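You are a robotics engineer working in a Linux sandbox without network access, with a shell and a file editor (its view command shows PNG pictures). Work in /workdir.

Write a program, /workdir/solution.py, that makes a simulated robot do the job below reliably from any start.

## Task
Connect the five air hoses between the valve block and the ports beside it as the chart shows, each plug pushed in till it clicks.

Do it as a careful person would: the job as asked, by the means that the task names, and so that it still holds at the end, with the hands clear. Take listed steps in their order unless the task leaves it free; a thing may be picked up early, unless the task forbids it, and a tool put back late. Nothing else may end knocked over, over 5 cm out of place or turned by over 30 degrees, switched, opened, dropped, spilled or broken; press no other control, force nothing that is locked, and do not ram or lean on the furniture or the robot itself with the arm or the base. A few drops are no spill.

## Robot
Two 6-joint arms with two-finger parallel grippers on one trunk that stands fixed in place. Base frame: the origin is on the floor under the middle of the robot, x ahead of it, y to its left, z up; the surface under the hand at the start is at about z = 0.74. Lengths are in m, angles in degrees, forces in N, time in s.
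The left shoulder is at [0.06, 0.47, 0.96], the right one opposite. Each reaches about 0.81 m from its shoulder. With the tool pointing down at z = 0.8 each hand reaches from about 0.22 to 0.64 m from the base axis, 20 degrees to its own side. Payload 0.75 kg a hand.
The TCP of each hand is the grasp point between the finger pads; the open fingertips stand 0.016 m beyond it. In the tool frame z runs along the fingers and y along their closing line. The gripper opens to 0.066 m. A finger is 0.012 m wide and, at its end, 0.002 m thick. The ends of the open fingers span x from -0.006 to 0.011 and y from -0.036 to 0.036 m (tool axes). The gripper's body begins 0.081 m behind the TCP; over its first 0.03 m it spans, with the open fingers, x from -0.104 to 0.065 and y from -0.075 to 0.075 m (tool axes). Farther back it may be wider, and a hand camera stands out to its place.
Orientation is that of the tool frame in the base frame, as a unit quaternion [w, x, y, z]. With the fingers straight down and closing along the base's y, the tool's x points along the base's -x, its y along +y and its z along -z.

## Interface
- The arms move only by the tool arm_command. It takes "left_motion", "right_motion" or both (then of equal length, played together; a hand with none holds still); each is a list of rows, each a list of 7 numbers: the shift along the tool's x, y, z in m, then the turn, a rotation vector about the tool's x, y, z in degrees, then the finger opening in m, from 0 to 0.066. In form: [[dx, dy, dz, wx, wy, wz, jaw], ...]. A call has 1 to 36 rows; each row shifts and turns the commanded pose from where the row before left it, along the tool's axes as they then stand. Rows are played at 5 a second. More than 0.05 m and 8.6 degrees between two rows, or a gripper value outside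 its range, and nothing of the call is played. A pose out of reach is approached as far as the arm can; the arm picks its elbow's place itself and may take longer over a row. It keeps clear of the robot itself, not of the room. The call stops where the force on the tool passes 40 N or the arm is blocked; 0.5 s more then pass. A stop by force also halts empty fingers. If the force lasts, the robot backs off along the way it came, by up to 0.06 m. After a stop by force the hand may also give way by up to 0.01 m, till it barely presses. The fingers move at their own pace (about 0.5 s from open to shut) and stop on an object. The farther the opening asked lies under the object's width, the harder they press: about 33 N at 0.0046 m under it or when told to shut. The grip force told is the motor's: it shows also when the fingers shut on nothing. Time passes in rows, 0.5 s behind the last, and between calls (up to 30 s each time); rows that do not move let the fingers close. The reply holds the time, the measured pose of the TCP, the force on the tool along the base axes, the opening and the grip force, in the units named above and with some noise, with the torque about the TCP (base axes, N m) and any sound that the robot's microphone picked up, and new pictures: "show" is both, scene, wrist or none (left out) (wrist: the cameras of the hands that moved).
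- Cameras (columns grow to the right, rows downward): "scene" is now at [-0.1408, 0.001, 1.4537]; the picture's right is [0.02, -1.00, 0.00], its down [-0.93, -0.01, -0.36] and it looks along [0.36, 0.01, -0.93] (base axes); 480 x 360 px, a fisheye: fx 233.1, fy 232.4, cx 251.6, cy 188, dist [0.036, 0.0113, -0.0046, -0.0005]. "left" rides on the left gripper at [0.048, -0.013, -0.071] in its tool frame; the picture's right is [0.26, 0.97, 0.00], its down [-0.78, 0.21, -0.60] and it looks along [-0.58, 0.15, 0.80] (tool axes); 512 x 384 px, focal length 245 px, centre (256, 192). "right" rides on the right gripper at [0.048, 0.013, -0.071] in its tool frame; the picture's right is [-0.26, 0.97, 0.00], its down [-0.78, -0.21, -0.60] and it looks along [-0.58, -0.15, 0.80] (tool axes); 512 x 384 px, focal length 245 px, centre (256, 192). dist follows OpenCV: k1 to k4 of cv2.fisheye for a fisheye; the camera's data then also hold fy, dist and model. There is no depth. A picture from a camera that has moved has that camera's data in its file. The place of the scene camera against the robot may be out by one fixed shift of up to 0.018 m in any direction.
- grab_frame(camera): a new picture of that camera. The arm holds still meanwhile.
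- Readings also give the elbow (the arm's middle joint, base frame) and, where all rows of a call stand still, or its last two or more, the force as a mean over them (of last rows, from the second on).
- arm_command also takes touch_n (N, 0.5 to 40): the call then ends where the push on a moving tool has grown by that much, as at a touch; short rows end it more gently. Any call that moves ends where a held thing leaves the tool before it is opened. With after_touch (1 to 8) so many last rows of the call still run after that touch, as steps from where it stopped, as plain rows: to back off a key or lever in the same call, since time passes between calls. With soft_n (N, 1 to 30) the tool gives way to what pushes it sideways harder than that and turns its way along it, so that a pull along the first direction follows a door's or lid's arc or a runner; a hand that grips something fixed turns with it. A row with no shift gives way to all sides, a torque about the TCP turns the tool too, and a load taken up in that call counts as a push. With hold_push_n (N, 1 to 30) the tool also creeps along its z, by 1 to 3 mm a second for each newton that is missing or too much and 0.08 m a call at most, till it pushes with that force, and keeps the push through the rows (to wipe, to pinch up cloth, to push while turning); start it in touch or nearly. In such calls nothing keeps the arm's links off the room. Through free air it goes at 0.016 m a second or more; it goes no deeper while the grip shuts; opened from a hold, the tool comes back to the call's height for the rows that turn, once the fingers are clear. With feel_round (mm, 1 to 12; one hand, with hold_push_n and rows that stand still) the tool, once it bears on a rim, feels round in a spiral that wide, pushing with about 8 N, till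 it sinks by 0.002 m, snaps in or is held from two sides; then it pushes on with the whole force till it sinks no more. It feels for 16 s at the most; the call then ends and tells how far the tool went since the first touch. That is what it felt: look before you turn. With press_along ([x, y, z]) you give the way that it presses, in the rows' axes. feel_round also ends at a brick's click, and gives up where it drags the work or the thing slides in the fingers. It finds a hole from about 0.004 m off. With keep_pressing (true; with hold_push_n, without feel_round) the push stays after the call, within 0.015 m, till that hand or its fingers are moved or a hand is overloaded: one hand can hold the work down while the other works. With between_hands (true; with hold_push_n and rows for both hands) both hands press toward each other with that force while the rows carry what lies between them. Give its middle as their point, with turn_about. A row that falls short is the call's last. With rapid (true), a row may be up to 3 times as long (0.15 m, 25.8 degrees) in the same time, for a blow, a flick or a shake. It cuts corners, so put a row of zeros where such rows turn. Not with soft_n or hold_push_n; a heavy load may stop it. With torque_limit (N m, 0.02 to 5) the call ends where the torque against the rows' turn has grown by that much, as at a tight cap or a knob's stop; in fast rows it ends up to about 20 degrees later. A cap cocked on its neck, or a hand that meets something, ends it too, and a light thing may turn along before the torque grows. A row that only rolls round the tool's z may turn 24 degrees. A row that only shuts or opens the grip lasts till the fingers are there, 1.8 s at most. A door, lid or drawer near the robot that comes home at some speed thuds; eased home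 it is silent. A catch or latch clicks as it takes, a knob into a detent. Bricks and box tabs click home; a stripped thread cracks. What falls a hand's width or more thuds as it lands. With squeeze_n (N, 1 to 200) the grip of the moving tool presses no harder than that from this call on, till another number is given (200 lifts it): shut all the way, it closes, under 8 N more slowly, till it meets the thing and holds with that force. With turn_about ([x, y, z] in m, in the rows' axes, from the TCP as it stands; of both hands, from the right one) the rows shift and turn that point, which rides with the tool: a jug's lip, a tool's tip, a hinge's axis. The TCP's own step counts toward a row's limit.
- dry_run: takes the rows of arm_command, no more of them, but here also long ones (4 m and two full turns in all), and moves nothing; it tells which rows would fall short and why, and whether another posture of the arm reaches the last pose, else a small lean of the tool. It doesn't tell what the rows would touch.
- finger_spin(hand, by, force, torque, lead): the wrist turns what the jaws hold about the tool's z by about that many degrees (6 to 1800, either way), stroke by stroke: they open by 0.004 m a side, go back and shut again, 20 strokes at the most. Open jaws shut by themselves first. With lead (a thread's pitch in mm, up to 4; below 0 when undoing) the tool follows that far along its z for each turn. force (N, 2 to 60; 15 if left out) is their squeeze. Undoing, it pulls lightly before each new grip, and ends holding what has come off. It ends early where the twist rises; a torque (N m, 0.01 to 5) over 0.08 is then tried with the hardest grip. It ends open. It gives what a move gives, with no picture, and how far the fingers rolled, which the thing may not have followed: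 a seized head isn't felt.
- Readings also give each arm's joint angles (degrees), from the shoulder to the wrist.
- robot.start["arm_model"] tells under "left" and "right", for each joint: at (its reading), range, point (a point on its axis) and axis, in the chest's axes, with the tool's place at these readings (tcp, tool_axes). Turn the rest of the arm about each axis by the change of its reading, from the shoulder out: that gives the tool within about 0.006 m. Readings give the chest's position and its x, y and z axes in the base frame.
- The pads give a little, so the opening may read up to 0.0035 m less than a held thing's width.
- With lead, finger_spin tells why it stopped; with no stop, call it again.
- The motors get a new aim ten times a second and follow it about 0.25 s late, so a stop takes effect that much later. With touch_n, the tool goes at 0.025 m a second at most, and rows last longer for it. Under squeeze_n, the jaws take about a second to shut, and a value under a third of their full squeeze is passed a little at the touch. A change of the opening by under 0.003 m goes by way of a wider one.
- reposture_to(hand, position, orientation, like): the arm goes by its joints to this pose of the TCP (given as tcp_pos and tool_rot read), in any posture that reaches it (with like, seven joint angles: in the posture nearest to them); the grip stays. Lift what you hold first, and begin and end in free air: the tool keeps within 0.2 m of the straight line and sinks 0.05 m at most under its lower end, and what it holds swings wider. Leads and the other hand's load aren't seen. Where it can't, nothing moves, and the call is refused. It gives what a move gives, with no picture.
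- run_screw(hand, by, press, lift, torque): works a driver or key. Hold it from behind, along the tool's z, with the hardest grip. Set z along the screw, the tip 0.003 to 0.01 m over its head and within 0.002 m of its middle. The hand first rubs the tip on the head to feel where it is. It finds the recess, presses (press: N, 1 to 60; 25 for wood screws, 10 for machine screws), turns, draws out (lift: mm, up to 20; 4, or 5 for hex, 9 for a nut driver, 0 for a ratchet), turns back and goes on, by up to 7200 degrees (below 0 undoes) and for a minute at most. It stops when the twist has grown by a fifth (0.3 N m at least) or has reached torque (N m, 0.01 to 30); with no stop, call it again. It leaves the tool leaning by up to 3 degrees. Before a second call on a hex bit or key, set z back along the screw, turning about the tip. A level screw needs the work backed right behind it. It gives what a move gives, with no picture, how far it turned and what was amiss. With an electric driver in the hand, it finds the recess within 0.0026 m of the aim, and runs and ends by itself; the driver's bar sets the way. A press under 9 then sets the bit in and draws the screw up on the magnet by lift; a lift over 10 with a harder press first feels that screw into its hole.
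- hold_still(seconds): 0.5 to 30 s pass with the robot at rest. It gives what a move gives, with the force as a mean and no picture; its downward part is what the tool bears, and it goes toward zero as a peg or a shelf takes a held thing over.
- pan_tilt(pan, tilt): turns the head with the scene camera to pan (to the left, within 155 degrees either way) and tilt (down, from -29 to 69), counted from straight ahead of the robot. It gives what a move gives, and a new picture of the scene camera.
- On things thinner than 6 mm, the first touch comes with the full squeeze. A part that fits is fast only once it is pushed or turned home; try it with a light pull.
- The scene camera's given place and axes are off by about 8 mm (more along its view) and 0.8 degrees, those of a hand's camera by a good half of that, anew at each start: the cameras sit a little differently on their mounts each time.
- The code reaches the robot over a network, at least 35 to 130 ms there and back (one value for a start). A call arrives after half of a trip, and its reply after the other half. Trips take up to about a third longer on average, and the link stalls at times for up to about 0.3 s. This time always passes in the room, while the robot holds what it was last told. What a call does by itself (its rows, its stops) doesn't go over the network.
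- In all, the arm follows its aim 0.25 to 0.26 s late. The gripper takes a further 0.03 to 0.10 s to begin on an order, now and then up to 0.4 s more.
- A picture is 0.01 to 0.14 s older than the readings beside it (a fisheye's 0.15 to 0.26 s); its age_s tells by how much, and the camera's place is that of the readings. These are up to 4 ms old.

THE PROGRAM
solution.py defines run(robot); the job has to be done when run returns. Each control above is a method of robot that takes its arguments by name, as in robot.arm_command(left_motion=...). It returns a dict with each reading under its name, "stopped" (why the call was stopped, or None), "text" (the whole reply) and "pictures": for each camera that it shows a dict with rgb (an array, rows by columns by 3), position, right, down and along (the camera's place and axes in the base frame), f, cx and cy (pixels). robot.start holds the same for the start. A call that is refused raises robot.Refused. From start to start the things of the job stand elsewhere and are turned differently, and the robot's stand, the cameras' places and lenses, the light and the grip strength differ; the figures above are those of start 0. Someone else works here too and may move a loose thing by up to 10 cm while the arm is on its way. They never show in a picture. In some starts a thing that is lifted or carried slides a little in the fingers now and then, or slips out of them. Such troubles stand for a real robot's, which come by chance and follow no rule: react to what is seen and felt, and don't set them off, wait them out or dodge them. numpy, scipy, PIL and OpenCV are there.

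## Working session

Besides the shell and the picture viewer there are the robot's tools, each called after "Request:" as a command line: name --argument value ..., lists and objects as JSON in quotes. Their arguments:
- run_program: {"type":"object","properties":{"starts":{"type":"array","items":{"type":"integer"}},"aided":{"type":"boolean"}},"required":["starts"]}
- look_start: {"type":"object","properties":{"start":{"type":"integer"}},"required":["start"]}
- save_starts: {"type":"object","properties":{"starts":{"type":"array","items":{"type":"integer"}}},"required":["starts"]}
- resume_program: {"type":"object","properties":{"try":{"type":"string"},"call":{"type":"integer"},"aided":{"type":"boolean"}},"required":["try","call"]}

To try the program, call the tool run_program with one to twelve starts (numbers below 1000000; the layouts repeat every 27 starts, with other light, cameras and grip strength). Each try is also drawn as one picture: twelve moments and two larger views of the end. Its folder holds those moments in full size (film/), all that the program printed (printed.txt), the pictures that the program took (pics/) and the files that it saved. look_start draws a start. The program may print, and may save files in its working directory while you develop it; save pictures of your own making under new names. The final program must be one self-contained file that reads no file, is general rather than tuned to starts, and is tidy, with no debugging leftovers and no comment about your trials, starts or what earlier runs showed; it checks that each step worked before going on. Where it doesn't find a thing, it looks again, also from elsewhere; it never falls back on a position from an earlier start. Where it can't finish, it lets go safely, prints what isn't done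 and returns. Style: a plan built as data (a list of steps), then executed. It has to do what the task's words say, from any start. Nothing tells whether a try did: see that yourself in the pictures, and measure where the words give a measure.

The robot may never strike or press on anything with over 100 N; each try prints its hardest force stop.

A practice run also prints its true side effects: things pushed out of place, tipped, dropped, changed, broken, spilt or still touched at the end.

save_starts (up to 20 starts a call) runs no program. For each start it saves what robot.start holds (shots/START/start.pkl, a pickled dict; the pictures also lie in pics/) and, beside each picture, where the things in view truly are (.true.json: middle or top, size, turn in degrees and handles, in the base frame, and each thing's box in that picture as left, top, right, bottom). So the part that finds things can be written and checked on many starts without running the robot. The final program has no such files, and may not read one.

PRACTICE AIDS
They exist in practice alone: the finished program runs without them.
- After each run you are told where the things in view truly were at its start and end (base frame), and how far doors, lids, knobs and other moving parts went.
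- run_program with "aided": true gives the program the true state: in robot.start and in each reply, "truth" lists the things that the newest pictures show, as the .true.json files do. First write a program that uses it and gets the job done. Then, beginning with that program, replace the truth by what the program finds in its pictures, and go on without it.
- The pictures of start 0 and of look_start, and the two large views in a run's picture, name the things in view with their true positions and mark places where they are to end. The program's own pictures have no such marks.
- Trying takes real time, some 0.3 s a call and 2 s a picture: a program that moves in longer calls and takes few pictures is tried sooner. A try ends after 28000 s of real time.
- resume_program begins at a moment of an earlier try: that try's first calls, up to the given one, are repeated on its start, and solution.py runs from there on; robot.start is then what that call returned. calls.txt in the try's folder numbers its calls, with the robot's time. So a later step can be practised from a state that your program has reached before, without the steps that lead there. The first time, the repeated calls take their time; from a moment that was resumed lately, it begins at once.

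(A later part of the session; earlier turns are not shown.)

```bash
cd /workdir && sed -n 1,260p src/i_job.py
```

```text
# ---------------------------------------------------------------- the job

# Plugs that lie nearer than this to the faces would end up under the connected ones.
FRONT_ZONE = 0.07
CARRY_HEIGHT = TABLE + 0.072
# The way to a port: (gap before it, height over it) of the plug's tip at each look.
APPROACH = [(0.055, 0.033), (0.025, 0.008), (0.012, 0.001)]
# Where the left camera sees a plug's tip that is in line with its port; the right one sees the mirror image.
TIP_BIAS = np.array([0, -0.0004, 0.0007])
# How deep the tip of a plug goes into its port, and by how much it may be seen short of that.
HOME_DEPTH, HOME_PLAY = 0.013, 0.0014
HOVER_JAW, HOSE_JAW = 0.036, 0.0025
# How far connected hoses arch out from the faces, how far a plug trails behind the carried one,
# and how far to the right and left a hose may be drawn.
ARCH_REACH, TRAIL, DRAW_LIMITS = 0.21, 0.445, (-0.46, 0.40)


class Job(Bench):
    """The handling of the plugs."""

    def __init__(self, robot):
        super().__init__(robot)
        self.troubles = (Stuck, robot.Refused)
        self.holder, self.held, self.handled = None, None, False
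        self.misses, self.drags, self.chance = 0, 0, np.random.default_rng(0)

    def mating(self, panel, port, held, roll, gap, rise=0.0):
        """The tool's pose that holds the plug's tip `gap` before a port."""
        return panel * Pose(port_place(port) - TIP + [-gap, 0, rise], turn(X * roll)) * held.inv()

    def best_roll(self, hand, port, held):
        """The cost and the roll of the easiest way to push a plug, held so, into a port."""
        options = []
        for roll in (0, -10, 10, -20, 20, -30, 30):
            home, before = (self.mating(self.panel, port, held, roll, *at) for at in ((-HOME_DEPTH, 0), APPROACH[0]))
            ease, room = min(hand.ease(home), hand.ease(before) + 3), self.clearance(home, 0.024)
            if ease > 0 and room > 0:
                options.append((0.03 * abs(roll) + 0.3 * max(0, 7 - ease) + 300 * max(0, 0.004 - room), roll))
        return min(options, default=(np.inf, 0))

    def twists_hose(self, grasp, port, side):
        """Whether the wrist would have to turn the plug the wrong way round to face the port."""
        hand, roll = grasp.hand, self.best_roll(grasp.hand, port, grasp.held)[1]
        goal = self.mating(self.panel, port, grasp.held, roll, *APPROACH[0])
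        path = np.linspace(hand.joints_for(goal), hand.joints_for(grasp.shut), 10)
        noses = np.array([(hand.pose_at(q) * grasp.held).R[:, 0] for q in path])
        heading = np.unwrap([heading_of(nose) for nose in noses], period=360)[-1]
        return not -100 < heading * side < 260 or np.abs(noses[:, 2]).max() > 0.7

    def grasps(self, thing, radius=PLUG_RADIUS, goal=None, like=None):
        """Ways to take a thing as (cost, fit for the goal, grasp), the best first.

        A goal is a port with the side on which the hose is to leave it. With `like`, only ways near that grasp."""
        styles, leans = product(self.hands, (0, 180), (22, 32, 42, 10, 0, -12)), np.arange(-32, 33, 8)
        if like:
            styles, leans = [(like.hand, like.flip, like.pitch)], like.lean + np.arange(-8, 9, 4)
        elif radius == HOSE_RADIUS:
            styles = product(self.hands, (0, 180), (0, 18, -12))
        options = []
        for hand, flip, pitch in styles:
            onward = np.inf
            if goal and not flip and pitch > 15:
                onward = self.best_roll(hand, goal[0], Pose(SEAT, attitude(0, pitch).T))[0]
            for lean, play in product(leans, (0.013, 0.007)):
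                grasp = Grasp(hand, thing, radius, self.table, flip, pitch, lean, play)
                room = min(self.clearance(grasp.open, grasp.jaw), self.clearance(grasp.above, HOVER_JAW) * 3 - 0.012)
                if room < -0.008 and not like:
                    continue
                ease = min(hand.ease(grasp.open), hand.ease(grasp.above) + 2) + (3 if like else 0)
                cost = 0.06 * abs(lean) + 0.02 * abs(pitch - (22 if onward < np.inf else 5)) + flip / 360
                cost += 130 * (0.013 - play) + 0.25 * max(0, 7 - ease) + 400 * (max(0, 0.004 - room) + max(0, -room))
                if ease > 0:
                    options.append([cost + (min(onward, 4) if goal else 0), onward < np.inf, grasp])
        for option in sorted(options, key=lambda option: option[0]):
            if option[1]:
                if not self.twists_hose(option[2], *goal):
                    break
                option[:2] = option[0] + 4, False
        return sorted(options, key=lambda option: option[0])

    def choose(self, options):
        """The cheapest of (cost, ...); after misses, one of the nearly cheapest, so that the next try differs."""
        if not options:
            raise Stuck("no hand can get at the plug")
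        return min(options, key=lambda option: option[0] + min(self.misses, 3) * self.chance.random())[1:]

    def hover(self, colour, thing, radius, goal=None):
        """Brings a hand over a plug or a piece of hose, till a close look finds it where it was expected."""
        spot = self.spot_plug if radius == PLUG_RADIUS else self.spot_hose
        for _ in range(3):
            fit, grasp = self.choose(self.grasps(thing, radius, goal))
            view = self.travel(grasp.hand, grasp.above, grasp.up, jaw=HOVER_JAW, look=True)
            before, thing = thing, spot(view, colour, thing)
            if np.linalg.norm(thing.p - before.p) < 0.015 and thing.R[:, 0] @ before.R[:, 0] > 0.95:
                return view, thing, fit, self.choose(self.grasps(thing, radius, like=grasp))[1]
        raise Stuck(f"the {colour} hose was not seen twice in the same place")

    def close_on(self, grasp, held):
        """Lowers the open fingers round a thing, shuts them and lifts it. Returns the view from there.

        The fingers come in to a plug's flanks while still above the hoses on the table, and slide down along them."""
        hand, width = grasp.hand, 2 * grasp.radius
        above, beside = (grasp.open.shifted(grasp.up * lift) for lift in (width + 0.004, max(0, width - 0.01)))
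        hand.go(above, jaw=grasp.jaw, pace=0.3)
        hand.settle(above, grasp.play / 5, grasp.up)
        hand.go(beside, pace=0.07, touch=15)
        if (hand.pose.p - beside.p) @ grasp.up > 0.006:
            raise Stuck("something is in the fingers' way")
        if grasp.radius == PLUG_RADIUS:
            hand.grip(width + 0.002)
        hand.go(grasp.shut.shifted(grasp.up * -0.001), jaw=width + 0.002, pace=0.07, free=False)
        if (hand.pose.p - grasp.shut.p) @ grasp.up > 0.002:
            hand.go(hand.pose.shifted(grasp.up * 0.0003), free=False)
        self.holder, self.held = hand, held
        hand.grip(0 if grasp.radius == PLUG_RADIUS else HOSE_JAW)
        self.check_grip()
        if hand.opening > width + 0.001:
            raise Stuck("the fingers did not close on the thing alone")
        cramped = self.clearance(grasp.shut, width) < 0.02
        view = hand.go(hand.pose.shifted(Z * 0.018 - X * 0.03 if cramped else grasp.up * 0.025), pace=0.3, look=True)
        self.check_grip()
        return view

    def is_covered(self, view, colour, plug):
        """Whether the fingers would catch another hose with this plug."""
        others = set(TINTS) - {colour}
        return (bare_share(view, colour, plug) < 0.9 or crowding(view, view.masks, others, plug) > 0.2
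                or crowding(view, view.masks, others & set(self.taken.values()), plug, 0.018) > 0.06)

    def pick(self, colour, plug, goal=None):
        """Lifts a plug, and tells whether it is held well enough for the goal.

        One that lies under a hose or against a block, or has been missed twice, is taken by its own hose."""
        if self.drags >= self.misses // 2 and self.grasps(plug):
            view, plug, fit, grasp = self.hover(colour, plug, PLUG_RADIUS, goal)
            room = self.clearance(grasp.open, grasp.jaw)
            drags_first = 3 if self.is_covered(view, colour, plug) else 2 * (room < 0 or abs(grasp.lean) > 25)
            if room > -0.003 and self.drags >= self.misses // 2 + drags_first:
                view = self.close_on(grasp, grasp.held)
                held, met = track_held(view, colour, grasp.held, 0.008)
                if met < 0.4:
                    return False
                if bare_share(view, colour, view.tool * held) < 0.9 - 0.04 * self.misses:
                    raise Stuck("another hose lies between the fingers")
                self.held = held
                return fit and self.holds_well(goal[0])
        self.pick_by_hose(colour, plug)
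        return False

    def pick_by_hose(self, colour, plug):
        """Takes the nearest free piece of a plug's hose, and pulls the plug back to where that piece lay."""
        self.drags += 1
        plug = Pose([*plug.p[:2], self.table + PLUG_RADIUS], turn(Z * heading_of(plug.R[:, 0])))
        behind = plug(X * -0.04)
        x, y, _ = self.panel.inv()(behind - Y * 0.02 * np.sign(behind[1]))
        view = self.look_down((np.clip(x - 0.08, -0.25, -0.12), y, 0.12))
        pieces, options = self.hose_near(view, colour, behind, 0.12), []
        for crowded, piece in sorted(pieces, key=lambda item: np.linalg.norm(item[1].p - behind))[:8]:
            alone = sum(np.linalg.norm(piece.p - other.p) < 0.025 for _, other in pieces) < 2
            cost = 30 * np.linalg.norm(piece.p - behind) + 25 * crowded + alone
            if np.linalg.norm(piece.p - plug.p) > 0.03:
                options += [(cost + more, piece) for more, _, _ in self.grasps(piece, HOSE_RADIUS)[:1]]
        _, piece, _, grasp = self.hover(colour, *self.choose(options), HOSE_RADIUS)
        self.close_on(grasp, grasp.shut.inv() * plug)
        hand, pull = grasp.hand, (piece.p - plug.p) * [1, 1, 0]
        pull *= min(1, 0.05 / np.linalg.norm(pull))
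        x, y, z = self.panel.inv()(hand.pose.p + pull)
        pose = Pose(self.panel([np.clip(x, -0.25, -0.06), y, z]), hand.pose.R)
        if hand.ease(pose) > -3:
            hand.go(pose, pace=0.4)
            self.check_grip()

    def check_grip(self):
        hand = self.holder
        if hand.squeeze < 1.5 or hand.opening < (HOSE_JAW if hand.jaw else 0.011):
            raise Stuck("the fingers do not hold the thing")

    def holds_well(self, port):
        """Whether the plug sits deep enough between the pads, and so that the hand can bring it home."""
        tip = self.held.inv()(finger_hull(0)[:4].mean(0))
        return tip[2] < -0.002 and abs(tip[0]) < 0.011 and self.best_roll(self.holder, port, self.held)[0] < np.inf

    def carry(self, pose, height, **options):
        """Brings the held plug to a tool pose, at a height and clear of the blocks."""
        hand, via = self.holder, []
        for end in (hand.pose, pose):
            x, y, _ = self.panel.inv()(end.p)
            via.append([*self.panel([min(x, -0.08), y, 0])[:2], max(height, end.p[2])])
        view = hand.go(pose, via, pace=0.6, **options)
        self.check_grip()
        if np.linalg.norm(hand.pose.p - pose.p) > 0.015:
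            raise Stuck("the hose is caught")
        return view

    def is_fenced_off(self, plug, goal):
        """Whether connected hoses arch over the way from a plug back to its port, so that it would hook them."""
        (x, y, _), home, side = self.panel.inv()(plug.p), port_place(goal[0])[1], goal[1]
        return x > -ARCH_REACH and any(0 < (port_place(port)[1] - home) * side < (y - home) * side + 0.03
                                       for port in self.taken)

    def draw_through(self, port, side):
        """Pulls the held plug aside till the one that trails behind it has slid in front of its own port."""
        hand = self.holder
        x, y, _ = self.panel.inv()(hand.pose.p)
        lifted = [*hand.pose.p[:2], CARRY_HEIGHT]
        for stop in np.arange(np.clip(port_place(port)[1] + side * (0.02 - TRAIL), *DRAW_LIMITS), y, side * 0.02):
            pose = Pose([*self.panel([np.clip(x, -0.19, -0.11), stop, 0])[:2], CARRY_HEIGHT + 0.015], hand.pose.R)
            if hand.ease(pose) > 0 and abs(hand.joints_for(pose)[5] - hand.q[5]) < 120:
                hand.go(pose, [lifted], pace=0.5)
                return self.check_grip()

    def free_places(self, colour, plug):
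        """Poses for a plug on the open table, the least crowded and nearest first."""
        here = self.panel.inv() * plug
        covered = np.any([cover for other, cover in self.cover.items() if other != colour], 0)
        space = ndi.distance_transform_edt(~covered) * CELL
        anchors = [port_place(port) - X * 0.06 for port, taken in self.taken.items() if taken == colour]
        heading, options = heading_of(here.R[:, 0]), []
        for x, y, swing in product(np.arange(-0.22, -0.09, 0.012), np.arange(-0.36, 0.34, 0.02), (0, 45, 90)):
            pose = Pose([x, y, PLUG_RADIUS - PORT_HEIGHT], turn(Z * (heading - np.sign(heading) * swing)))
            pushed = self.holder.jaw and here.inv()(pose.p)[0] > 0.02
            if swing > abs(heading) or any(np.linalg.norm(pose.p - anchor) > 0.36 for anchor in anchors):
                continue
            index = np.rint((pose(np.outer([-0.025, -0.01, 0.005, 0.02], X)) - self.cells[0, 0]) / CELL).astype(int)
            cost = 200 * np.maximum(0, 0.028 - space[index[:, 0], index[:, 1]]).mean() + 4 * pushed + swing / 30
            options.append((cost + np.abs(pose.p - here.p) @ [8, 15, 0], self.panel * pose))
        return [pose for _, pose in sorted(options, key=lambda option: option[0])]

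    def set_down(self, colour, goal=None):
        """Lays the held plug on a free place, from which it can be taken for the goal if there is one."""
        hand, held = self.holder, self.held
        plug, choice, tried = hand.pose * held, None, []
        for place in self.free_places(colour, plug):
            if any(np.linalg.norm(place.p - other.p) < 0.06 and place.R[:, 0] @ other.R[:, 0] > 0.9 for other in tried):
                continue
            tools = [place * Pose(Z * 0.004, turn(X * lean)) * held.inv() for lean in (0, -15, 15)]
            tools = [tool for tool in tools if hand.ease(tool) > 0 and abs(hand.joints_for(tool)[5] - hand.q[5]) < 200]
            if not tools:
                continue
            tried.append(place)
            choice = choice or (place, tools[0])
            if not goal or any(fit and cost < 3 for cost, fit, _ in self.grasps(place, goal=goal)[:1]):
                choice = place, tools[0]
                break
        if choice is None:
            raise Stuck("there is no free place for the plug")
        place, tool = choice
        near = np.linalg.norm(place.p - plug.p) < 0.13 and (hand.jaw or not self.taken)
        self.carry(tool.shifted(Z * 0.02), TABLE + (0.05 if hand.jaw else 0.035) if near else CARRY_HEIGHT)
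        hand.go(tool, pace=0.1, touch=10)
        self.last_seen[colour] = self.last_seen[colour] + [place]
        self.release(Z * 0.04)

    def release(self, retreat):
        hand, self.holder, self.handled = self.holder, None, True
        hand.grip(hand.opening + 0.011)
        return hand.go(hand.pose.shifted(retreat), pace=0.4, free=False, look=True)
```

```bash
cd /workdir && sed -n 261,500p src/i_job.py; cat dbg.py; cat mk.sh summ.sh brief.sh ed.py util.py lib.py t_v.py
```

```text
    def aim_at(self, view, colour, port, panel):
        """Measures anew where the plug sits in the fingers and, past it, where the port is."""
        held, met = track_held(view, colour, self.held, 0.005)
        if met > 0.35:
            self.held = held
        hide(view, view.tool * self.held, lathe(PROFILE, 8))
        for taken in self.taken:
            hide(view, panel * Pose(port_place(taken) - X * BODY[-1, 0]), lathe(PROFILE[:7], 8))
        seen, met = track_panel(view, panel, 0.005, [0.002] * 3 + [0.5] * 3, self.taken)
        return seen.shifted(TIP_BIAS * [1, self.holder.side, 1]) if met > 0.35 else panel

    def tip_at(self, panel, port):
        """Where the held plug's tip is, from the mouth of a port."""
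        return (panel.inv() * self.holder.pose * self.held)(TIP) - port_place(port)

    def lean_in(self, panel, port, roll, pushes):
        """Pushes the held plug along its port with one force after the other."""
        for push in pushes:
            pose = self.mating(panel, port, self.held, roll, -self.tip_at(panel, port)[0])
            self.holder.go(pose, push=panel.R[:, 0] * push, free=False)

    def feed(self, panel, port, roll):
        """Feeds the held plug into a port in short steps. Tells whether it clicked.

        Where it makes no way, the push grows and the tip feels round."""
        hand, inward, stalls = self.holder, panel.R[:, 0], 0
        for _ in range(30):
            tip = self.tip_at(panel, port)
            depth = tip[0] + 0.003
            if tip[0] < -0.002 and np.hypot(*tip[1:]) > 0.0012:
                depth = min(depth, -0.003)
            push = min(2.0 * stalls, 22 if tip[0] > 0.003 else 5)
            nudge = turn(X * 140 * stalls) @ Z * min(0.0005 * stalls, 0.001 if tip[0] > 0.003 else 0.002)
            hand.go(self.mating(panel, port, self.held, roll, -depth).shifted(panel.R @ nudge),
                    push=inward * push, free=depth < -0.001)
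            if hand.clicked:
                self.lean_in(panel, port, roll, (max(push + 4, 14), 0))
                return True
            stalls += tip[0] > -0.002 and self.tip_at(panel, port)[0] < tip[0] + 0.0012
            if stalls > (13 if tip[0] > 0.003 else 7):
                break
        self.lean_in(panel, port, roll, [0])
        return False

    def push_home(self, colour, port):
        """Brings the held plug to a port and pushes it in. Tells whether it clicked; if not, it is still held."""
        hand, panel = self.holder, self.panel
        roll = self.best_roll(hand, port, self.held)[1]

        def before(gap, rise=0.0):
            return self.mating(panel, port, self.held, roll, gap, rise)

        panel = self.aim_at(self.carry(before(*APPROACH[0]), CARRY_HEIGHT, look=True), colour, port, panel)
        for _ in range(4):
            for gap, rise in APPROACH[1:]:
                if not self.holds_well(port):
                    return False
                panel = self.aim_at(hand.go(before(gap, rise), pace=0.3, look=True), colour, port, panel)
            if self.feed(panel, port, roll):
                return True
            for pull in (0, 3, 6, 9, 12):
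                if self.tip_at(panel, port)[0] > -0.003:
                    hand.go(before(0.006 - self.tip_at(panel, port)[0]), push=panel.R[:, 0] * -pull, free=False)
            self.check_grip()
            panel = self.aim_at(hand.go(before(0.012), pace=0.2, look=True), colour, port, panel)
        return False

    def connect_end(self, colour, ports, plugs):
        """Takes one of the loose plugs of a hose to its port, or at least to a better place."""
        left, right = sorted(ports, key=lambda port: -port_place(port)[1])
        goals = [goal for goal in ((left, 1), (right, -1)) if goal[0] not in self.taken]
        plugs, trailing = sorted(plugs, key=lambda plug: -plug.p[1]), None
        if len(plugs) == 2:
            # The end goes first that frees the other one, or else draws the hose out rather than bunching it up.
            end = np.argmax([self.is_fenced_off(plugs[1 - end], goals[1 - end])
                             + np.linalg.norm(self.panel(port_place(goals[end][0])) - plugs[1 - end].p) for end in (0, 1)])
            end = int(end + self.misses // 4) % 2
            plug, goal, trailing = plugs[end], goals[end], (plugs[1 - end], goals[1 - end])
        else:
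            plug, hose = plugs[0], self.cells[self.cover[colour]]
            goal = goals[-1 if (hose[:, 1] > self.panel.inv()(plug.p)[1]).sum() > len(hose) / 2 else 0]
        ready = self.pick(colour, plug, goal)
        if ready and trailing and self.is_fenced_off(*trailing):
            self.draw_through(*trailing[1])
        if ready and self.push_home(colour, goal[0]):
            self.taken[goal[0]], self.misses, self.drags = colour, 0, 0
            self.last_seen[colour].remove(plug)
            if not self.leave_seated(goal[0]):
                self.check_port(goal[0])
        else:
            self.set_down(colour, goal)
            self.misses += 0.5

    def leave_seated(self, port):
        """Lets go of a plug that has been pushed in, and tells whether it is seen to be home."""
        up = (self.holder.pose * self.held).R[:, 2]
        seen = self.plug_in_port(self.release(up * 0.035 - X * 0.012), self.taken[port], port)
        return seen is not None and seen[1] < HOME_PLAY

    def look_at_port(self, port):
        """Looks steeply down on a connected port, from up to three sides. Tells how far its plug stands out, or None."""
        place, outs = self.panel(port_place(port) + Z * 0.05), []
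        hand = self.hands[int(place[1] < 0)]
        for yaw in np.multiply((-5, -18, 8), hand.side):
            poses = (Pose(place - turn(Z * yaw) @ X * (0.026 + 0.0005 * (pitch + abs(yaw))), attitude(yaw, pitch)) for pitch in range(0, 40, 5))
            pose = next((pose for pose in poses if hand.ease(pose) > -1 and self.clearance(pose, WIDE) > 0.006), None)
            if pose:
                seen = self.plug_in_port(self.travel(hand, pose, jaw=WIDE, look=True), self.taken[port], port)
                outs += [seen[1]] if seen else []
            if outs and np.mean(outs) < HOME_PLAY - 0.0005:
                break
        return np.median(outs) if outs else None

    def push_again(self, port, out):
        """Takes hold of a plug that has crept out of its port, and pushes it home."""
        holds = [(hand, Pose(SEAT, attitude(0, pitch).T)) for hand, pitch in product(self.hands, (22, 32, 42))]
        options = [(*self.best_roll(hand, port, held), hand, held) for hand, held in holds]
        roll, hand, held = self.choose([option for option in options if option[0] < np.inf])

        def round_plug(panel, gap, lift):
            return self.mating(panel, port, held * Pose(Z * -lift), roll, out - HOME_DEPTH + gap)

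        view = self.travel(hand, round_plug(self.panel, 0.012, 0.04), unit(Z - X), jaw=0.029, look=True)
        panel, out = self.plug_in_port(view, self.taken[port], port) or (self.panel, out)
        hand.settle(round_plug(panel, 0.002, 0.02), 0.002, Z)
        hand.go(round_plug(panel, 0.001, 0), pace=0.07, touch=15)
        self.holder, self.held = hand, held
        hand.grip(0)
        if hand.opening > 0.011:
            self.lean_in(panel, port, roll, (4, 8, 12, 16, 0))
        self.leave_seated(port)

    def check_port(self, port):
        """Sees to it that a connected plug is home. One that has left its port counts as loose again."""
        for tries_left in (2, 1, 0):
            out = self.look_at_port(port)
            if out is None or out < HOME_PLAY or not tries_left:
                break
            self.push_again(port, out)
        if out is None or out > 3 * HOME_PLAY:
            del self.taken[port]

    def let_go(self):
        """Lays down what a hand may still hold, right where it is, and opens."""
        hand = self.holder
        if hand is None:
            return
        if hand.opening > 0.002 and hand.pose.p[2] > TABLE + 0.025:
            back = self.panel.R[:, 0] * min(0, -0.1 - self.panel.inv()(hand.pose.p)[0])
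            for shift in (back, Z * (TABLE + 0.022 - hand.pose.p[2])):
                if hand.ease(hand.pose.shifted(shift)) > -8:
                    hand.go(hand.pose.shifted(shift), pace=0.15, touch=12)
        self.release(hand.pose.R[:, 2] * -0.03)

    def attempt(self, action, *arguments):
        """Runs an action; after trouble, leaves the hands empty for the next one."""
        try:
            action(*arguments)
            return True
        except self.troubles as trouble:
            print(f"  trouble: {trouble}")
            self.misses += 1
            if action != self.let_go:
                self.attempt(self.let_go)
            return False

    def draw_back(self, colour, plug):
        self.pick(colour, plug)
        self.set_down(colour)
        self.misses, self.drags = 0, 0

    def clear_front(self):
        """Draws the plugs that lie close before the blocks out onto the open table."""
        for _ in range(5):
            near = [(colour, plug) for colour, plugs in self.survey(list(TINTS)).items() for plug in plugs
                    if self.panel.inv()(plug.p)[0] > -FRONT_ZONE]
            if not near:
                return
            for colour, plug in sorted(near, key=lambda item: item[1].p[0]):
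                self.attempt(self.draw_back, colour, plug)
        raise Stuck("a plug may still lie close before the blocks")

    def connect(self, colour, *ports):
        self.misses, self.drags = 0, 0
        for _ in range(14):
            if self.loose_count(colour) and self.misses < 7 and self.attempt(self.survey, [colour]):
                if not self.last_seen[colour]:
                    raise Stuck(f"no loose {colour} plug is to be seen")
                self.attempt(self.connect_end, colour, ports, self.last_seen[colour])
        if self.loose_count(colour):
            raise Stuck(f"the {colour} hose is not connected")

    def check_ports(self):
        """Looks at every connected port, unless no hose has been handled since this was last done."""
        if self.handled:
            self.handled = False
            for port in PORT_NAMES:
                if port in self.taken:
                    self.attempt(self.check_port, port)

    def withdraw(self):
        self.let_go()
        for hand in self.hands:
            self.park(hand)


# ---------------------------------------------------------------- the plan

CHART = [("white", "1", "SUCK"), ("blue", "2", "FOLD"), ("red", "3", "BACK"), ("yellow", "4", "EJECT"), ("green", "5", "BLOW")]


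def build_plan():
    """Steps as (action, arguments, whether the rest depends on it)."""
    lines = sorted(CHART, key=lambda line: -min(port_place(port)[1] for port in line[1:]))
    round_of_work = [("connect", line, False) for line in lines] + [("check_ports", (), False)]
    return [("find_panel", (), True), ("calibrate", ("right",), True), ("calibrate", ("left",), True),
            ("clear_front", (), False), *round_of_work * 3]


def run(robot):
    job = Job(robot)
    for action, arguments, essential in build_plan():
        if not job.attempt(getattr(job, action), *arguments) and essential:
            break
    job.attempt(job.withdraw)
    for colour, *ports in CHART:
        missing = [port for port in ports if job.taken.get(port) != colour]
        print(f"{colour} hose: " + (f"NOT connected to port {' and '.join(missing)}" if missing else "connected"))


# ======== development harness
import pickle, contextlib, time, traceback, sys
np.set_printoptions(precision=4, suppress=True, linewidth=170)
class Tap:
    def __init__(s, robot):
        s.r, s.start, s.Refused, s.log, s.truth = robot, robot.start, robot.Refused, [], []
    def __getattr__(s, n):
        def f(**k):
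            try: rep = getattr(s.r, n)(**k)
            except s.Refused as e:
                say('! refused', n, e); raise
            s.log.append((n, k, rep))
            if rep.get('truth'): s.truth = rep['truth']
            if rep.get('stopped') or rep.get('heard') not in (None, 'snap'): say('!', rep.get('heard'), (rep.get('stopped') or '')[11:70], rep.get('stops so far', ''))
            return rep
        return f
VIEWS = []; FEED = []; FP = []; DEPTH = [0]
def say(*a): print('%4d' % len(TAP.log), '  ' * DEPTH[0], *a)
def mm(v): return (np.array(v)*1000).round(1)
def keep(tag, v, **k):
    c = lambda x: ('Pose', x.p, x.R) if isinstance(x, Pose) else x
    VIEWS.append(dict(tag=tag, call=len(TAP.log), pose=c(v.pose), tool=c(v.tool), focal=v.focal, opening=v.opening, q=v.q, **{a: c(b) for a, b in k.items()}))
def short(x):
    if isinstance(x, Pose):
        e = JOB.panel.inv() * x if JOB.panel else x
        return '<%.0f %.0f %.1f h%.0f t%.0f>' % (*(e.p * 1000 + [0, 0, 45]), heading_of(e.R[:, 0]), np.degrees(e.R[2, 0]))
    if isinstance(x, Grasp): return f'G({x.hand.name[0]} f{x.flip} p{x.pitch} l{x.lean} j{x.jaw*1000:.0f} room{JOB.clearance(x.open,x.jaw)*1000:.0f} ease{x.hand.ease(x.open):.0f})'
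    if isinstance(x, Hand): return x.name
    if isinstance(x, View): return ''
    if isinstance(x, (list, tuple)): return '(' + ' '.join(short(y) for y in x) + ')'
    if isinstance(x, dict): return ' '.join(f'{k}:{short(y)}' for k, y in x.items())
    if isinstance(x, (float, np.floating)): return '%.3g' % x
    return str(x)
def truly(colour, p):
    T = [t for t in TAP.truth if t['name'] == colour + ' hose plug']
    if not T: return ''
    t = min(T, key=lambda t: np.linalg.norm(t['centre'] - p.p))
    return f"err{mm(p([.002,0,0]) - t['centre'])} {(heading_of(p.R[:,0]) - t['yaw']) % 180 - 90:.0f} tilt{t.get('tilt')}"
def wrap(cls, name, enter=False, after=None):
    f = getattr(cls, name)
    def g(s, *a, **k):
        if enter: say(name, short(a)); DEPTH[0] += 1
        try: r = f(s, *a, **k)
        except Stuck:
            if name == 'spot_plug': keep('nospot', a[0], colour=a[1], plug=a[2], panel=s.panel, taken=dict(s.taken))
            raise
        finally: DEPTH[0] -= enter
        x = after(s, r, *a, **k) if after else short(r)
        if x and x != 'None': say(name, '->', x)
        return r
    setattr(cls, name, g)
def hooks():
    init = Job.__init__
    def i2(s, r):
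        global JOB
        JOB = s; init(s, r)
    Job.__init__ = i2
    view = Hand.view
    def v2(s):
        global LAST
        LAST = view(s); return LAST
    Hand.view = v2
    G = globals(); MET = {}
    for n in ('track_held', 'track_panel'):
        def t(*a, f=G[n], n=n, **k):
            r = f(*a, **k); MET[n] = round(r[1], 2); return r
        G[n] = t
    def cal(s, r, name):
        h = s.hands[name == 'right']; e = [h.pose_at(q).gap_to(s.panel*t)*[1000,1000,1000,1,1,1] for g, q, t in s.sightings if g is h]
        return f'{name} n{len(e)} panel {s.panel.p} {turn_of(s.panel.R)[2]:.1f} f{h.focal[0]:.1f} mount{mm(h.mount.p)} faults{h.faults[:7].round(1)} max{np.abs(e).max(0).round(1)}'
    def sf(s, r, st, colours):
        keep('survey', LAST, panel=s.panel, station=st, taken=dict(s.taken), found=[(c, q, p.p, p.R) for c, q, p in r])
        return short(st[:2]) + ' ' + ' '.join(f'{c[0]}{q:.2f}{short(p)}' for c, q, p in r)
    def spot(s, r, v, c, ex):
        keep('spot', v, colour=c, plug=r, panel=s.panel, taken=dict(s.taken)); return short(r) + f' crowd{crowding(v, v.masks, set(TINTS) - {c}, r):.2f} ' + truly(c, r)
    def heldtxt(s): return f"held{mm(s.held.p)} p{np.degrees(np.arcsin(s.held.R[2,0])):.0f} met{MET.get('track_held')} open{s.holder.opening}"
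    def pick(s, r, c, *a):
        keep('held', LAST, colour=c, plug=LAST.tool * s.held); return f'{r} {heldtxt(s)} {truly(c, LAST.tool * s.held)}'
    def aim(s, r, v, c, port, panel):
        keep('aim', v, colour=c, plug=v.tool * s.held, panel=r, port=port, taken=dict(s.taken))
        return f"tip{mm((r.inv() * v.tool * s.held)(TIP) - port_place(port))} d{mm(r(port_place(port)) - panel(port_place(port)))} met{MET['track_panel']} {heldtxt(s)}"
    def feed(s, r, panel, port, roll):
        t = ' '.join(FEED); FEED.clear(); FP.clear(); return f'{r} {t}'
    f0 = Job.feed
    def f1(s, *a):
        FP[:] = a[:2]; return f0(s, *a)
    Job.feed = f1
    def seated(s, r, v, c, port): keep('seated', v, colour=c, port=port, panel=s.panel, taken=dict(s.taken), ok=r and r[1]); return f'{port} {r and mm(r[1])} ' + str([t['centre'][0] for t in TAP.truth if t['name'] == c + ' hose plug' and abs(t['centre'][1] + .02 - port_place(port)[1]) < .13 and t['centre'][2] > .775]) if not r or r[1] > .001 else ''
    def go(s, r, pose, *a, **k):
        e = s.pose.gap_to(pose)
        if FP:
            FEED.append('%.1f,%.1f,%.1f' % tuple(JOB.tip_at(*FP) * 1000) + ('P%.0f' % np.linalg.norm(s.push) if s.push.any() else '') + '*' * s.clicked); return
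        if (k.get('touch') and (r or np.linalg.norm(e[:3]) > .003)) or np.linalg.norm(e[:3]) > .007 or np.linalg.norm(e[3:]) > 4:
            return f"{r if k.get('touch') else ''} off{mm(-e[:3])} {np.linalg.norm(e[3:]):.0f} F{s.force} open{s.opening}" + (f' q{s.q.round()} want{s.joints_for(pose).round()}' if np.linalg.norm(e[:3]) > .012 else '')
    wrap(Job, 'calibrate', after=cal); wrap(Job, 'search_from', after=sf); wrap(Job, 'spot_plug', after=spot); wrap(Job, 'spot_hose', after=lambda s, r, v, c, e: keep('hose', v, colour=c, plug=r, panel=s.panel, taken=dict(s.taken)) or short(r)); wrap(Job, 'choose'); wrap(Job, 'close_on', after=lambda s, r, g, h: g.radius < .005 and f'open{g.hand.opening}')
    wrap(Job, 'pick', True, pick); wrap(Job, 'aim_at', after=aim); wrap(Job, 'feed', after=feed); wrap(Job, 'plug_in_port', after=seated); wrap(Hand, 'go', after=go)
    wrap(Job, 'set_down', True, lambda s, r, c, *a: short(s.last_seen[c][-1])); wrap(Job, 'push_home', True); wrap(Job, 'let_go', True); wrap(Job, 'check_ports', True)
    wrap(Job, 'is_covered', after=lambda s, r, *a: r and 'COVERED')
    for n in ('pick_by_hose', 'push_again', 'read_chart', 'draw_through'):
        if hasattr(Job, n): wrap(Job, n, True)
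main = run
def run(robot):
    global TAP
    TAP = Tap(robot); hooks(); t0 = time.time()
    try:
        with open('out.txt', 'w', buffering=1) as f, contextlib.redirect_stdout(f):
            main(TAP); print('real', round(time.time() - t0), 'cpu', round(time.process_time()))
    finally:
        pickle.dump(VIEWS, open('views.pkl', 'wb'))
        pickle.dump([('start', {}, robot.start)] + TAP.log, open('log.pkl', 'wb'))
cd /workdir; cat src/*.py dbg.py > solution.py; python -m py_compile solution.py
for d in "$@"; do f=$d/out.txt; echo "== ${d#runs/} pick $(grep -c ' pick (' $f) hose $(grep -c 'pick_by_hose (' $f) down $(grep -c 'set_down (' $f) feed $(grep -c 'feed -> T' $f)+$(grep -c 'feed -> F' $f) again $(grep -c 'push_again (' $f) $(tail -1 $f | cut -c1-40)"; grep -E "NOT|Error" $f; grep trouble $f | cut -c11-90 | sed 's/ in row [0-9]* ([a-z]* hand)//' | sort | uniq -c; done
# brief.sh dir from to
awk -v a=$2 -v b=$3 '{ if ($1+0>0) c=$1+0; if (c>=a && c<=b) print }' runs/$1/out.txt | grep -vE "${4:-search_from|aim_at}" | grep -vE "let_go \(\)|push_home ->|trouble: the (left|right) arm" | sed 's/  */ /g; s/ open0.015[23]//; s/choose_grasp -> //; s/row [0-9]* ([a-z]* hand): //' | cut -c1-${5:-125}
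def sub(p,*pairs):
    p='/workdir/'+p; s=open(p).read()
    for a,b in zip(pairs[::2],pairs[1::2]):
        assert s.count(a)==1,(p,s.count(a),a)
        s=s.replace(a,b)
    open(p,'w').write(s)
def between(p,a,b,new):
    p='/workdir/'+p; s=open(p).read(); assert s.count(a)==1,(p,s.count(a),a); i=s.index(a); j=s.index(b,i+1) if b else len(s)
    open(p,'w').write(s[:i]+new+s[j:])
import numpy as np, cv2, pickle, glob
from scipy.spatial.transform import Rotation as Rot
np.set_printoptions(precision=4, suppress=True, linewidth=160)
def axes(p): return np.array([p['right'],p['down'],p['along']])
def proj(p,X):
    c=(np.asarray(X)-p['position'])@axes(p).T
    if 'dist' in p:
        r=np.hypot(c[...,0],c[...,1])+1e-12; th=np.arctan2(r,c[...,2]); k=p['dist']
        td=th*(1+k[0]*th**2+k[1]*th**4+k[2]*th**6+k[3]*th**8)
        return np.stack([p['cx']+p['f']*td*c[...,0]/r,p['cy']+p['fy']*td*c[...,1]/r],-1)
    z=np.maximum(c[...,2],1e-4)
    return np.stack([p['cx']+p['f']*c[...,0]/z,p['cy']+p['f']*c[...,1]/z],-1)
def ray(p,u):
    d=np.array([(u[0]-p['cx'])/p['f'],(u[1]-p['cy'])/p['f'],1])@axes(p); return d/np.linalg.norm(d)
def ortho(p,x0,x1,y0,y1,z,res):
    xs=np.arange(x1,x0,-res); ys=np.arange(y1,y0,-res)
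    X=np.stack([*np.meshgrid(xs,ys,indexing='ij'),np.full((len(xs),len(ys)),z)],-1)
    u=proj(p,X).astype(np.float32)
    return cv2.remap(p['rgb'],u[...,0],u[...,1],cv2.INTER_CUBIC)
def grid(ims,cols):
    ims=list(ims)
    while len(ims)%cols: ims.append(ims[0]*0)
    return np.vstack([np.hstack(ims[i:i+cols]) for i in range(0,len(ims),cols)])
def wr(n,im): cv2.imwrite(f'/workdir/v/{n}.png',np.ascontiguousarray(im[...,::-1]) if im.ndim==3 else im)
def load(d): return pickle.load(open(f'/workdir/runs/{d}/log.pkl','rb'))
def txt(im,t,p=(4,14),c=(255,255,0),s=0.5):
    im=np.ascontiguousarray(im); cv2.putText(im,str(t),p,0,s,c,1,cv2.LINE_AA); return im
import glob,sys
for _f in sorted(glob.glob('/workdir/src/*.py')): exec(compile(open(_f).read(),_f,'exec'))
from util import grid,wr,load,txt,pickle
from base import q2m
def draw(view,sets,box=None,sc=3,gam=0.7,up=True):
    "sets: list of (points3d, colour)"
    im=(255*(np.asarray(view.data['rgb'])/255.)**gam).astype(np.uint8)
    x0,y0,x1,y1=box or (0,0,im.shape[1],im.shape[0])
    im=cv2.warpAffine(im,np.array([[sc,0,(0.5-x0)*sc-0.5],[0,sc,(0.5-y0)*sc-0.5]],float),(int((x1-x0)*sc),int((y1-y0)*sc)),flags=cv2.INTER_CUBIC)
    for P,c in sets:
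        if len(P)==0: continue
        for u in (view.project(P)-[x0,y0]+0.5)*sc-0.5:
            if np.abs(u).max()<1e4: cv2.circle(im,(int(round(u[0])),int(round(u[1]))),1 if sc>1.6 else 0,c,-1)
    return np.ascontiguousarray(im[::-1,::-1]) if up else im
def around(view,p,r=50):
    u=np.rint(view.project(p)).astype(int); return (u[0]-r,u[1]-r,u[0]+r,u[1]+r)
def shape_step(items,get,set_,sig,eps=1e-7):
    "items: (view,outline,pose,expected,spread,pivot). One Gauss-Newton step on shared shape parameters."
    x=np.array(get(),float); n=len(x); H=np.diag(1/np.array(sig)**2.); g=np.zeros(n); rs=[]
    for view,outline,pose,expected,spread,pivot in items:
        pivot=pivot or expected; spread=np.array(spread,float)
        set_(x); P,N,T=outline(view,pose)
        if len(P)<10: continue
        u=view.project(pose(P)); off,st=edge_peaks(view,u,N,T,3)
        w=st*np.exp(-0.5*(off/1.2)**2); miss=(w*off).sum(1)/(w.sum(1)+1e-9); w=w.max(1)
        J=[]
        try:
            for k in range(n):
                set_(x+np.eye(n)[k]*eps); J.append(((view.project(pose(outline(view,pose)[0]))-u)*N).sum(1)/eps)
        except ValueError: continue
        finally: set_(x)
        if np.abs(J).max()>1e5: continue
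        loc=pivot.inv()*pose*expected.inv()*pivot; s=np.r_[loc.p,turn_of(loc.R)]
        for d in np.diag(spread):
            t=s+d*0.01; J.append(((view.project((pivot*Pose(t[:3],turn(t[3:]))*pivot.inv()*expected)(P))-u)*N).sum(1)*100)
        J=np.array(J); A=(J*w)@J.T; b=(J*w)@miss; A[n:,n:]+=np.eye(6); b[n:]-=s/spread
        S=A[:n,n:]@np.linalg.inv(A[n:,n:]); H+=A[:n,:n]-S@A[n:,:n]; g+=b[:n]-S@b[n:]; rs.append((np.sqrt((w*miss**2).sum()/w.sum()),w.mean()))
    x=x+np.linalg.solve(H,g); set_(x); print('n',len(rs),'rms,met',np.mean(rs,0),'x',(x*1000).round(2)); return x
from lib import *
def views(d,tags=None):
    out=[]; L=load(d)
    for r in pickle.load(open(f'/workdir/runs/{d}/views.pkl','rb')):
        if tags and r['tag'] not in tags: continue
        i=r['call']
        while not L[i][2].get('pictures'): i-=1
        name=[k for k in L[i][2]['pictures'] if k!='scene'][0]
        v=View(L[i][2]['pictures'][name]); v.hand=name; v.truth=L[i][2].get('truth'); v.run=d
        for k,x in r.items():
            setattr(v,k,Pose(x[1],x[2]) if isinstance(x,tuple) and len(x)==3 and isinstance(x[0],str) and x[0]=='Pose' else x)
        v.hidden=cv2.dilate(finger_mask(v,v.tool,v.opening),np.ones((5,5),np.uint8))
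        out.append(v)
    return out
def show_plug(v,plug,colour,r=90,sc=1.7,held=False,label=''):
    P=plug_outline(colour,held)(v,plug)[0]
    return txt(draw(v,[(plug(P),(255,0,255))],around(v,plug.p,r),sc),label)
```

```bash
cd /workdir && cat t_seat.py t_fin2.py t_draw.py t_drag.py t_cov.py fake.py; ls runs | tail -40; df -h /workdir | tail -1; sh summ.sh runs/020_*
```

```text
from t_v import *
def est(v,panel,spread,piv,pen=8):
    home=panel*Pose(port_place(v.port)-X*BODY[-1,0]); mask=colour_masks(v)[v.colour]; fits=[]
    for out in (0,.003,.006,.009):
        plug,met=fit_outline(v,plug_outline(v.colour),home*Pose(X*-out),spread,pivot=home*Pose(X*piv),reaches=(5,3,2))
        if met>.3 and body_share(v,mask,plug)>.2: fits.append((met-pen*out,-home.inv()(plug.p)[0]))
    return max(fits)[1]*1e3 if fits else np.nan
if __name__=='__main__':
  R=[];N=[]
  for d in sorted(glob.glob('runs/'+sys.argv[1]+'*')):
    d=d[5:]
    for v in views(d,['seated']):
        panel=track_panel(v,v.panel,0.005,[0.002]*3+[0.5]*3,v.taken)[0]; p=panel(port_place(v.port))
        T=[t for t in v.truth or [] if t['name']==v.colour+' hose plug' and np.linalg.norm(t['centre']-p)<.035]
        if not T: continue
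        tr=-((T[0]['centre'][0]-0.499+.025)%.05-.025)*1000
        R.append([v.opening>.05,tr,est(v,panel,[.002,.001,.001,12,2,2],0),est(v,panel,[.002,.0005,.0005,12,3,3],.018),est(v,panel,[.003,.0003,.0003,12,3,3],.018)]); N.append(f'{d[9:]} {v.call} {v.port}')
  R=np.array(R)
  for far in (0,1):
    S=R[(R[:,0]==far)&(np.abs(R[:,1])<.5)][:,2:]; print(far,len(S),np.nanmean(S,0),np.nanstd(S,0),np.nanmax(S,0),np.isnan(S).sum(0))
  for n,r in zip(N,R):
    if abs(r[1])>.5: print(n,r.round(1))
from t_v import *
for d in sorted(glob.glob('runs/'+sys.argv[1]+'*')):
    d=d[5:]; V=[v for v in views(d,['seated']) if v.opening>.05]; o=[]
    for v in V:
        p=v.panel(port_place(v.port))
        T=[t for t in v.truth or [] if t['name']==v.colour+' hose plug' and np.linalg.norm(t['centre']-p)<.035]
        tr='%.0f'%abs(((T[0]['centre'][0]-0.499+.025)%.05-.025)*1000) if T else '?'
        o.append(f"{v.port[:2]}:{'None' if v.ok is None else round(v.ok*1e3,1)}"+('' if tr=='0' else '/'+tr))
    print(d[4:],*o)
import re,glob,sys
for d in sorted(glob.glob('runs/'+sys.argv[1]+'*')):
    T=open(d+'/out.txt').read().split('\n'); o=[]; seen={}; pend=None
    for l in T:
        for c,x,y in re.findall(r'([a-z])\d\.\d\d<(-?\d+) (-?\d+)',l):
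            if int(y)>-70: seen[c]=(x,y)
        m=re.search(r' pick \((\w+) <(-?\d+) (-?\d+)',l)
        if m:
            col=m[1][0]
            if pend: o.append(f'{pend}>{m[2]},{m[3]}'); pend=None; fresh=True
        if 'COVERED' in l: o.append('C'+col)
        if 'draw_through' in l: pend=col+','.join(seen[col])
    print(d[9:],*o)
from t_v import *
import re
for d in sorted(glob.glob('runs/'+sys.argv[1]+'*')):
    d=d[5:]; L=load(d); T=open(f'runs/{d}/out.txt').read().split('\n'); o=[]
    for j,l in enumerate(T):
        if 'spot_hose' in l and 'G(' in T[j+1]:
            c=int(l.split()[0]); g=re.search(r'G\((\w) f\d+ (p\S+ l\S+)',T[j+1]); h={'l':'left','r':'right'}[g[1]]; i=c+1
            jaw=lambda i:(L[i][1].get(h+'_motion') or [[9]*7])[-1][6]
            while i<c+14 and not (jaw(i)<.004 or L[i][2].get('pictures')): i+=1
            if jaw(i)>.004: o.append('-'); continue
            k=i
            while jaw(k)<.004 or jaw(k)==9: k+=1
            r=lambda i,n:L[i][2][h+'_'+n]
            ok=r(k-1,'grasp_force')>1.5
            o.append(f"{'' if ok else 'X'}{c} {g[2]} Fz{r(i-2,'contact_force')[2]:.0f},{r(i-1,'contact_force')[2]:.0f},{r(i,'contact_force')[2]:.0f} o"+'/'.join(f"{r(n,'opening')*1e3:.1f}" for n in range(i,min(k,i+3 if not ok else i+1)))+f" F{r(i,'grasp_force'):.0f}")
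    print(d[9:],' | '.join(o))
from t_v import *
import re
ims=[]
for d in sys.argv[1:]:
    L=load(d); T=open(f'runs/{d}/out.txt').read().split('\n')
    for j,l in enumerate(T):
        if 'COVERED' in l and 'pick_by_hose' in T[j+1]:
            i=int(l.split()[0])+1
            while not L[i][2].get('pictures'): i+=1
            p=[p for k,p in L[i][2]['pictures'].items()][0]
            im=(255*(p['rgb']/255.)**.7).astype(np.uint8)[::-1,::-1][70:,56:456]
            pl=re.search(r'\((\w+) <(-?\d+ -?\d+)',T[j+1]); g=re.search(r'<(-?\d+ -?\d+)',T[j+2]); nx=next(m for t in T[j+2:] for m in [re.search(r'set_down -> <(-?\d+ -?\d+)|(trouble)',t)] if m)
            ims.append(txt(txt(cv2.resize(im,(300,236),interpolation=cv2.INTER_AREA),f'{d[9:]} {i} {pl[1]} {pl[2]}'),f'g {g and g[1]} to {nx[1] or nx[2]}',(4,228)))
wr('a',grid(ims,5))
# kinematic stand-in for smoke tests of the planners
import runpy,pickle,time,numpy as np
G=runpy.run_path('/workdir/solution.py'); globals().update({k:v for k,v in G.items() if k[0]!='_'})
class R: start=pickle.load(open('/workdir/shots/4/start.pkl','rb')); Refused=KeyError
job=Job(R); G['short'].__globals__['JOB']=job
if __name__=='__main__':
  for off in ((0,0),(.05,-.15),(0,.1)):
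    job.panel=Pose([.511+off[0],-.02+off[1],.785]); print(off)
    for port in (): print('  ',port,[[short(job.best_roll(h,port,Pose(SEAT,attitude(0,p).T))) for p in (22,32,42)] for h in job.hands])
    for x,y,hd,goal in ((-.015,.08,82,('1',1)),(-.013,.31,90,None),(-.02,-.1,-90,None),(-.24,.3,90,('4',1)),(-.1,-.15,-90,('2',-1)),(-.12,-.35,-90,('SUCK',-1))):
        t=time.time(); o=job.grasps(job.panel*Pose([x,y,-.037],turn(Z*hd)),goal=goal); print('  ',x,y,goal,short(o[:1]),short(job.grasps(job.panel*Pose([x,y-.04,-.039],turn(Z*hd)),.003)[:1]),round(time.time()-t,1))
006_start0
007_start1
007_start4
007_start5
008_start4
009_start4
010_start4
011_start4
012_start0
012_start4
013_start0
014_start1
014_start2
014_start3
014_start5
014_start6
014_start8
015_start5
016_start5
017_start8
018_start3
018_start4
019_start1
019_start11
019_start17
019_start18
019_start22
019_start7
019_start8
019_start9
020_start0
020_start13
020_start14
020_start15
020_start20
020_start22
020_start25
020_start6
020_start7
020_start9
/dev/vda        252G  6.8G   75G   9% /
== 020_start0 pick 15 hose 2 down 3 feed 10+1 again 0 real 1352 cpu 155
yellow hose: NOT connected to port EJECT
green hose: NOT connected to port BLOW
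      2  no loose green plug is to be seen
      2  no loose yellow plug is to be seen
      1  the left arm was stopped: the held thing left the tool; th
      1  the right arm was stopped: the held thing left the tool; 
== 020_start13 pick 17 hose 5 down 5 feed 10+0 again 0 real 1285 cpu 135
      1  the fingers do not hold the thing
      1  the left arm was stopped: the held thing left the tool; th
== 020_start14 pick 19 hose 5 down 7 feed 10+0 again 0 real 1272 cpu 132
      1  the fingers do not hold the thing
      1  the right arm was stopped: the held thing left the tool;
== 020_start15 pick 26 hose 6 down 11 feed 11+0 again 0 real 1580 cpu 181
      2  something is in the fingers' way
      1  the hose is caught
      1  the right arm was stopped: the force on the tool passed i
      1  the right arm was stopped: the held thing left the tool;
== 020_start20 pick 16 hose 5 down 5 feed 10+0 again 0 real 1251 cpu 121
      1  the fingers do not hold the thing
== 020_start22 pick 21 hose 4 down 8 feed 10+0 again 0 real 1568 cpu 164
      1  no loose green plug is to be seen
      1  the green plug is no longer where it was seen
      1  the hose is caught
      1  the right arm was stopped: the held thing left the tool;
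      1  the white plug is no longer where it was seen
== 020_start25 pick 17 hose 1 down 6 feed 11+1 again 0 real 1311 cpu 108
== 020_start6 pick 19 hose 2 down 9 feed 10+0 again 0 real 1402 cpu 129
== 020_start7 pick 21 hose 7 down 9 feed 10+0 again 1 real 1477 cpu 142
      1  the blue hose is no longer where it was seen
      1  the fingers do not hold the thing
== 020_start9 pick 24 hose 6 down 6 feed 10+1 again 0 real 1613 cpu 176
      1  another hose lies between the fingers
      1  something is in the fingers' way
      1  the fingers do not hold the thing
      1  the right arm was stopped: the held thing left the tool; 
      4  the white plug is no longer where it was seen
```

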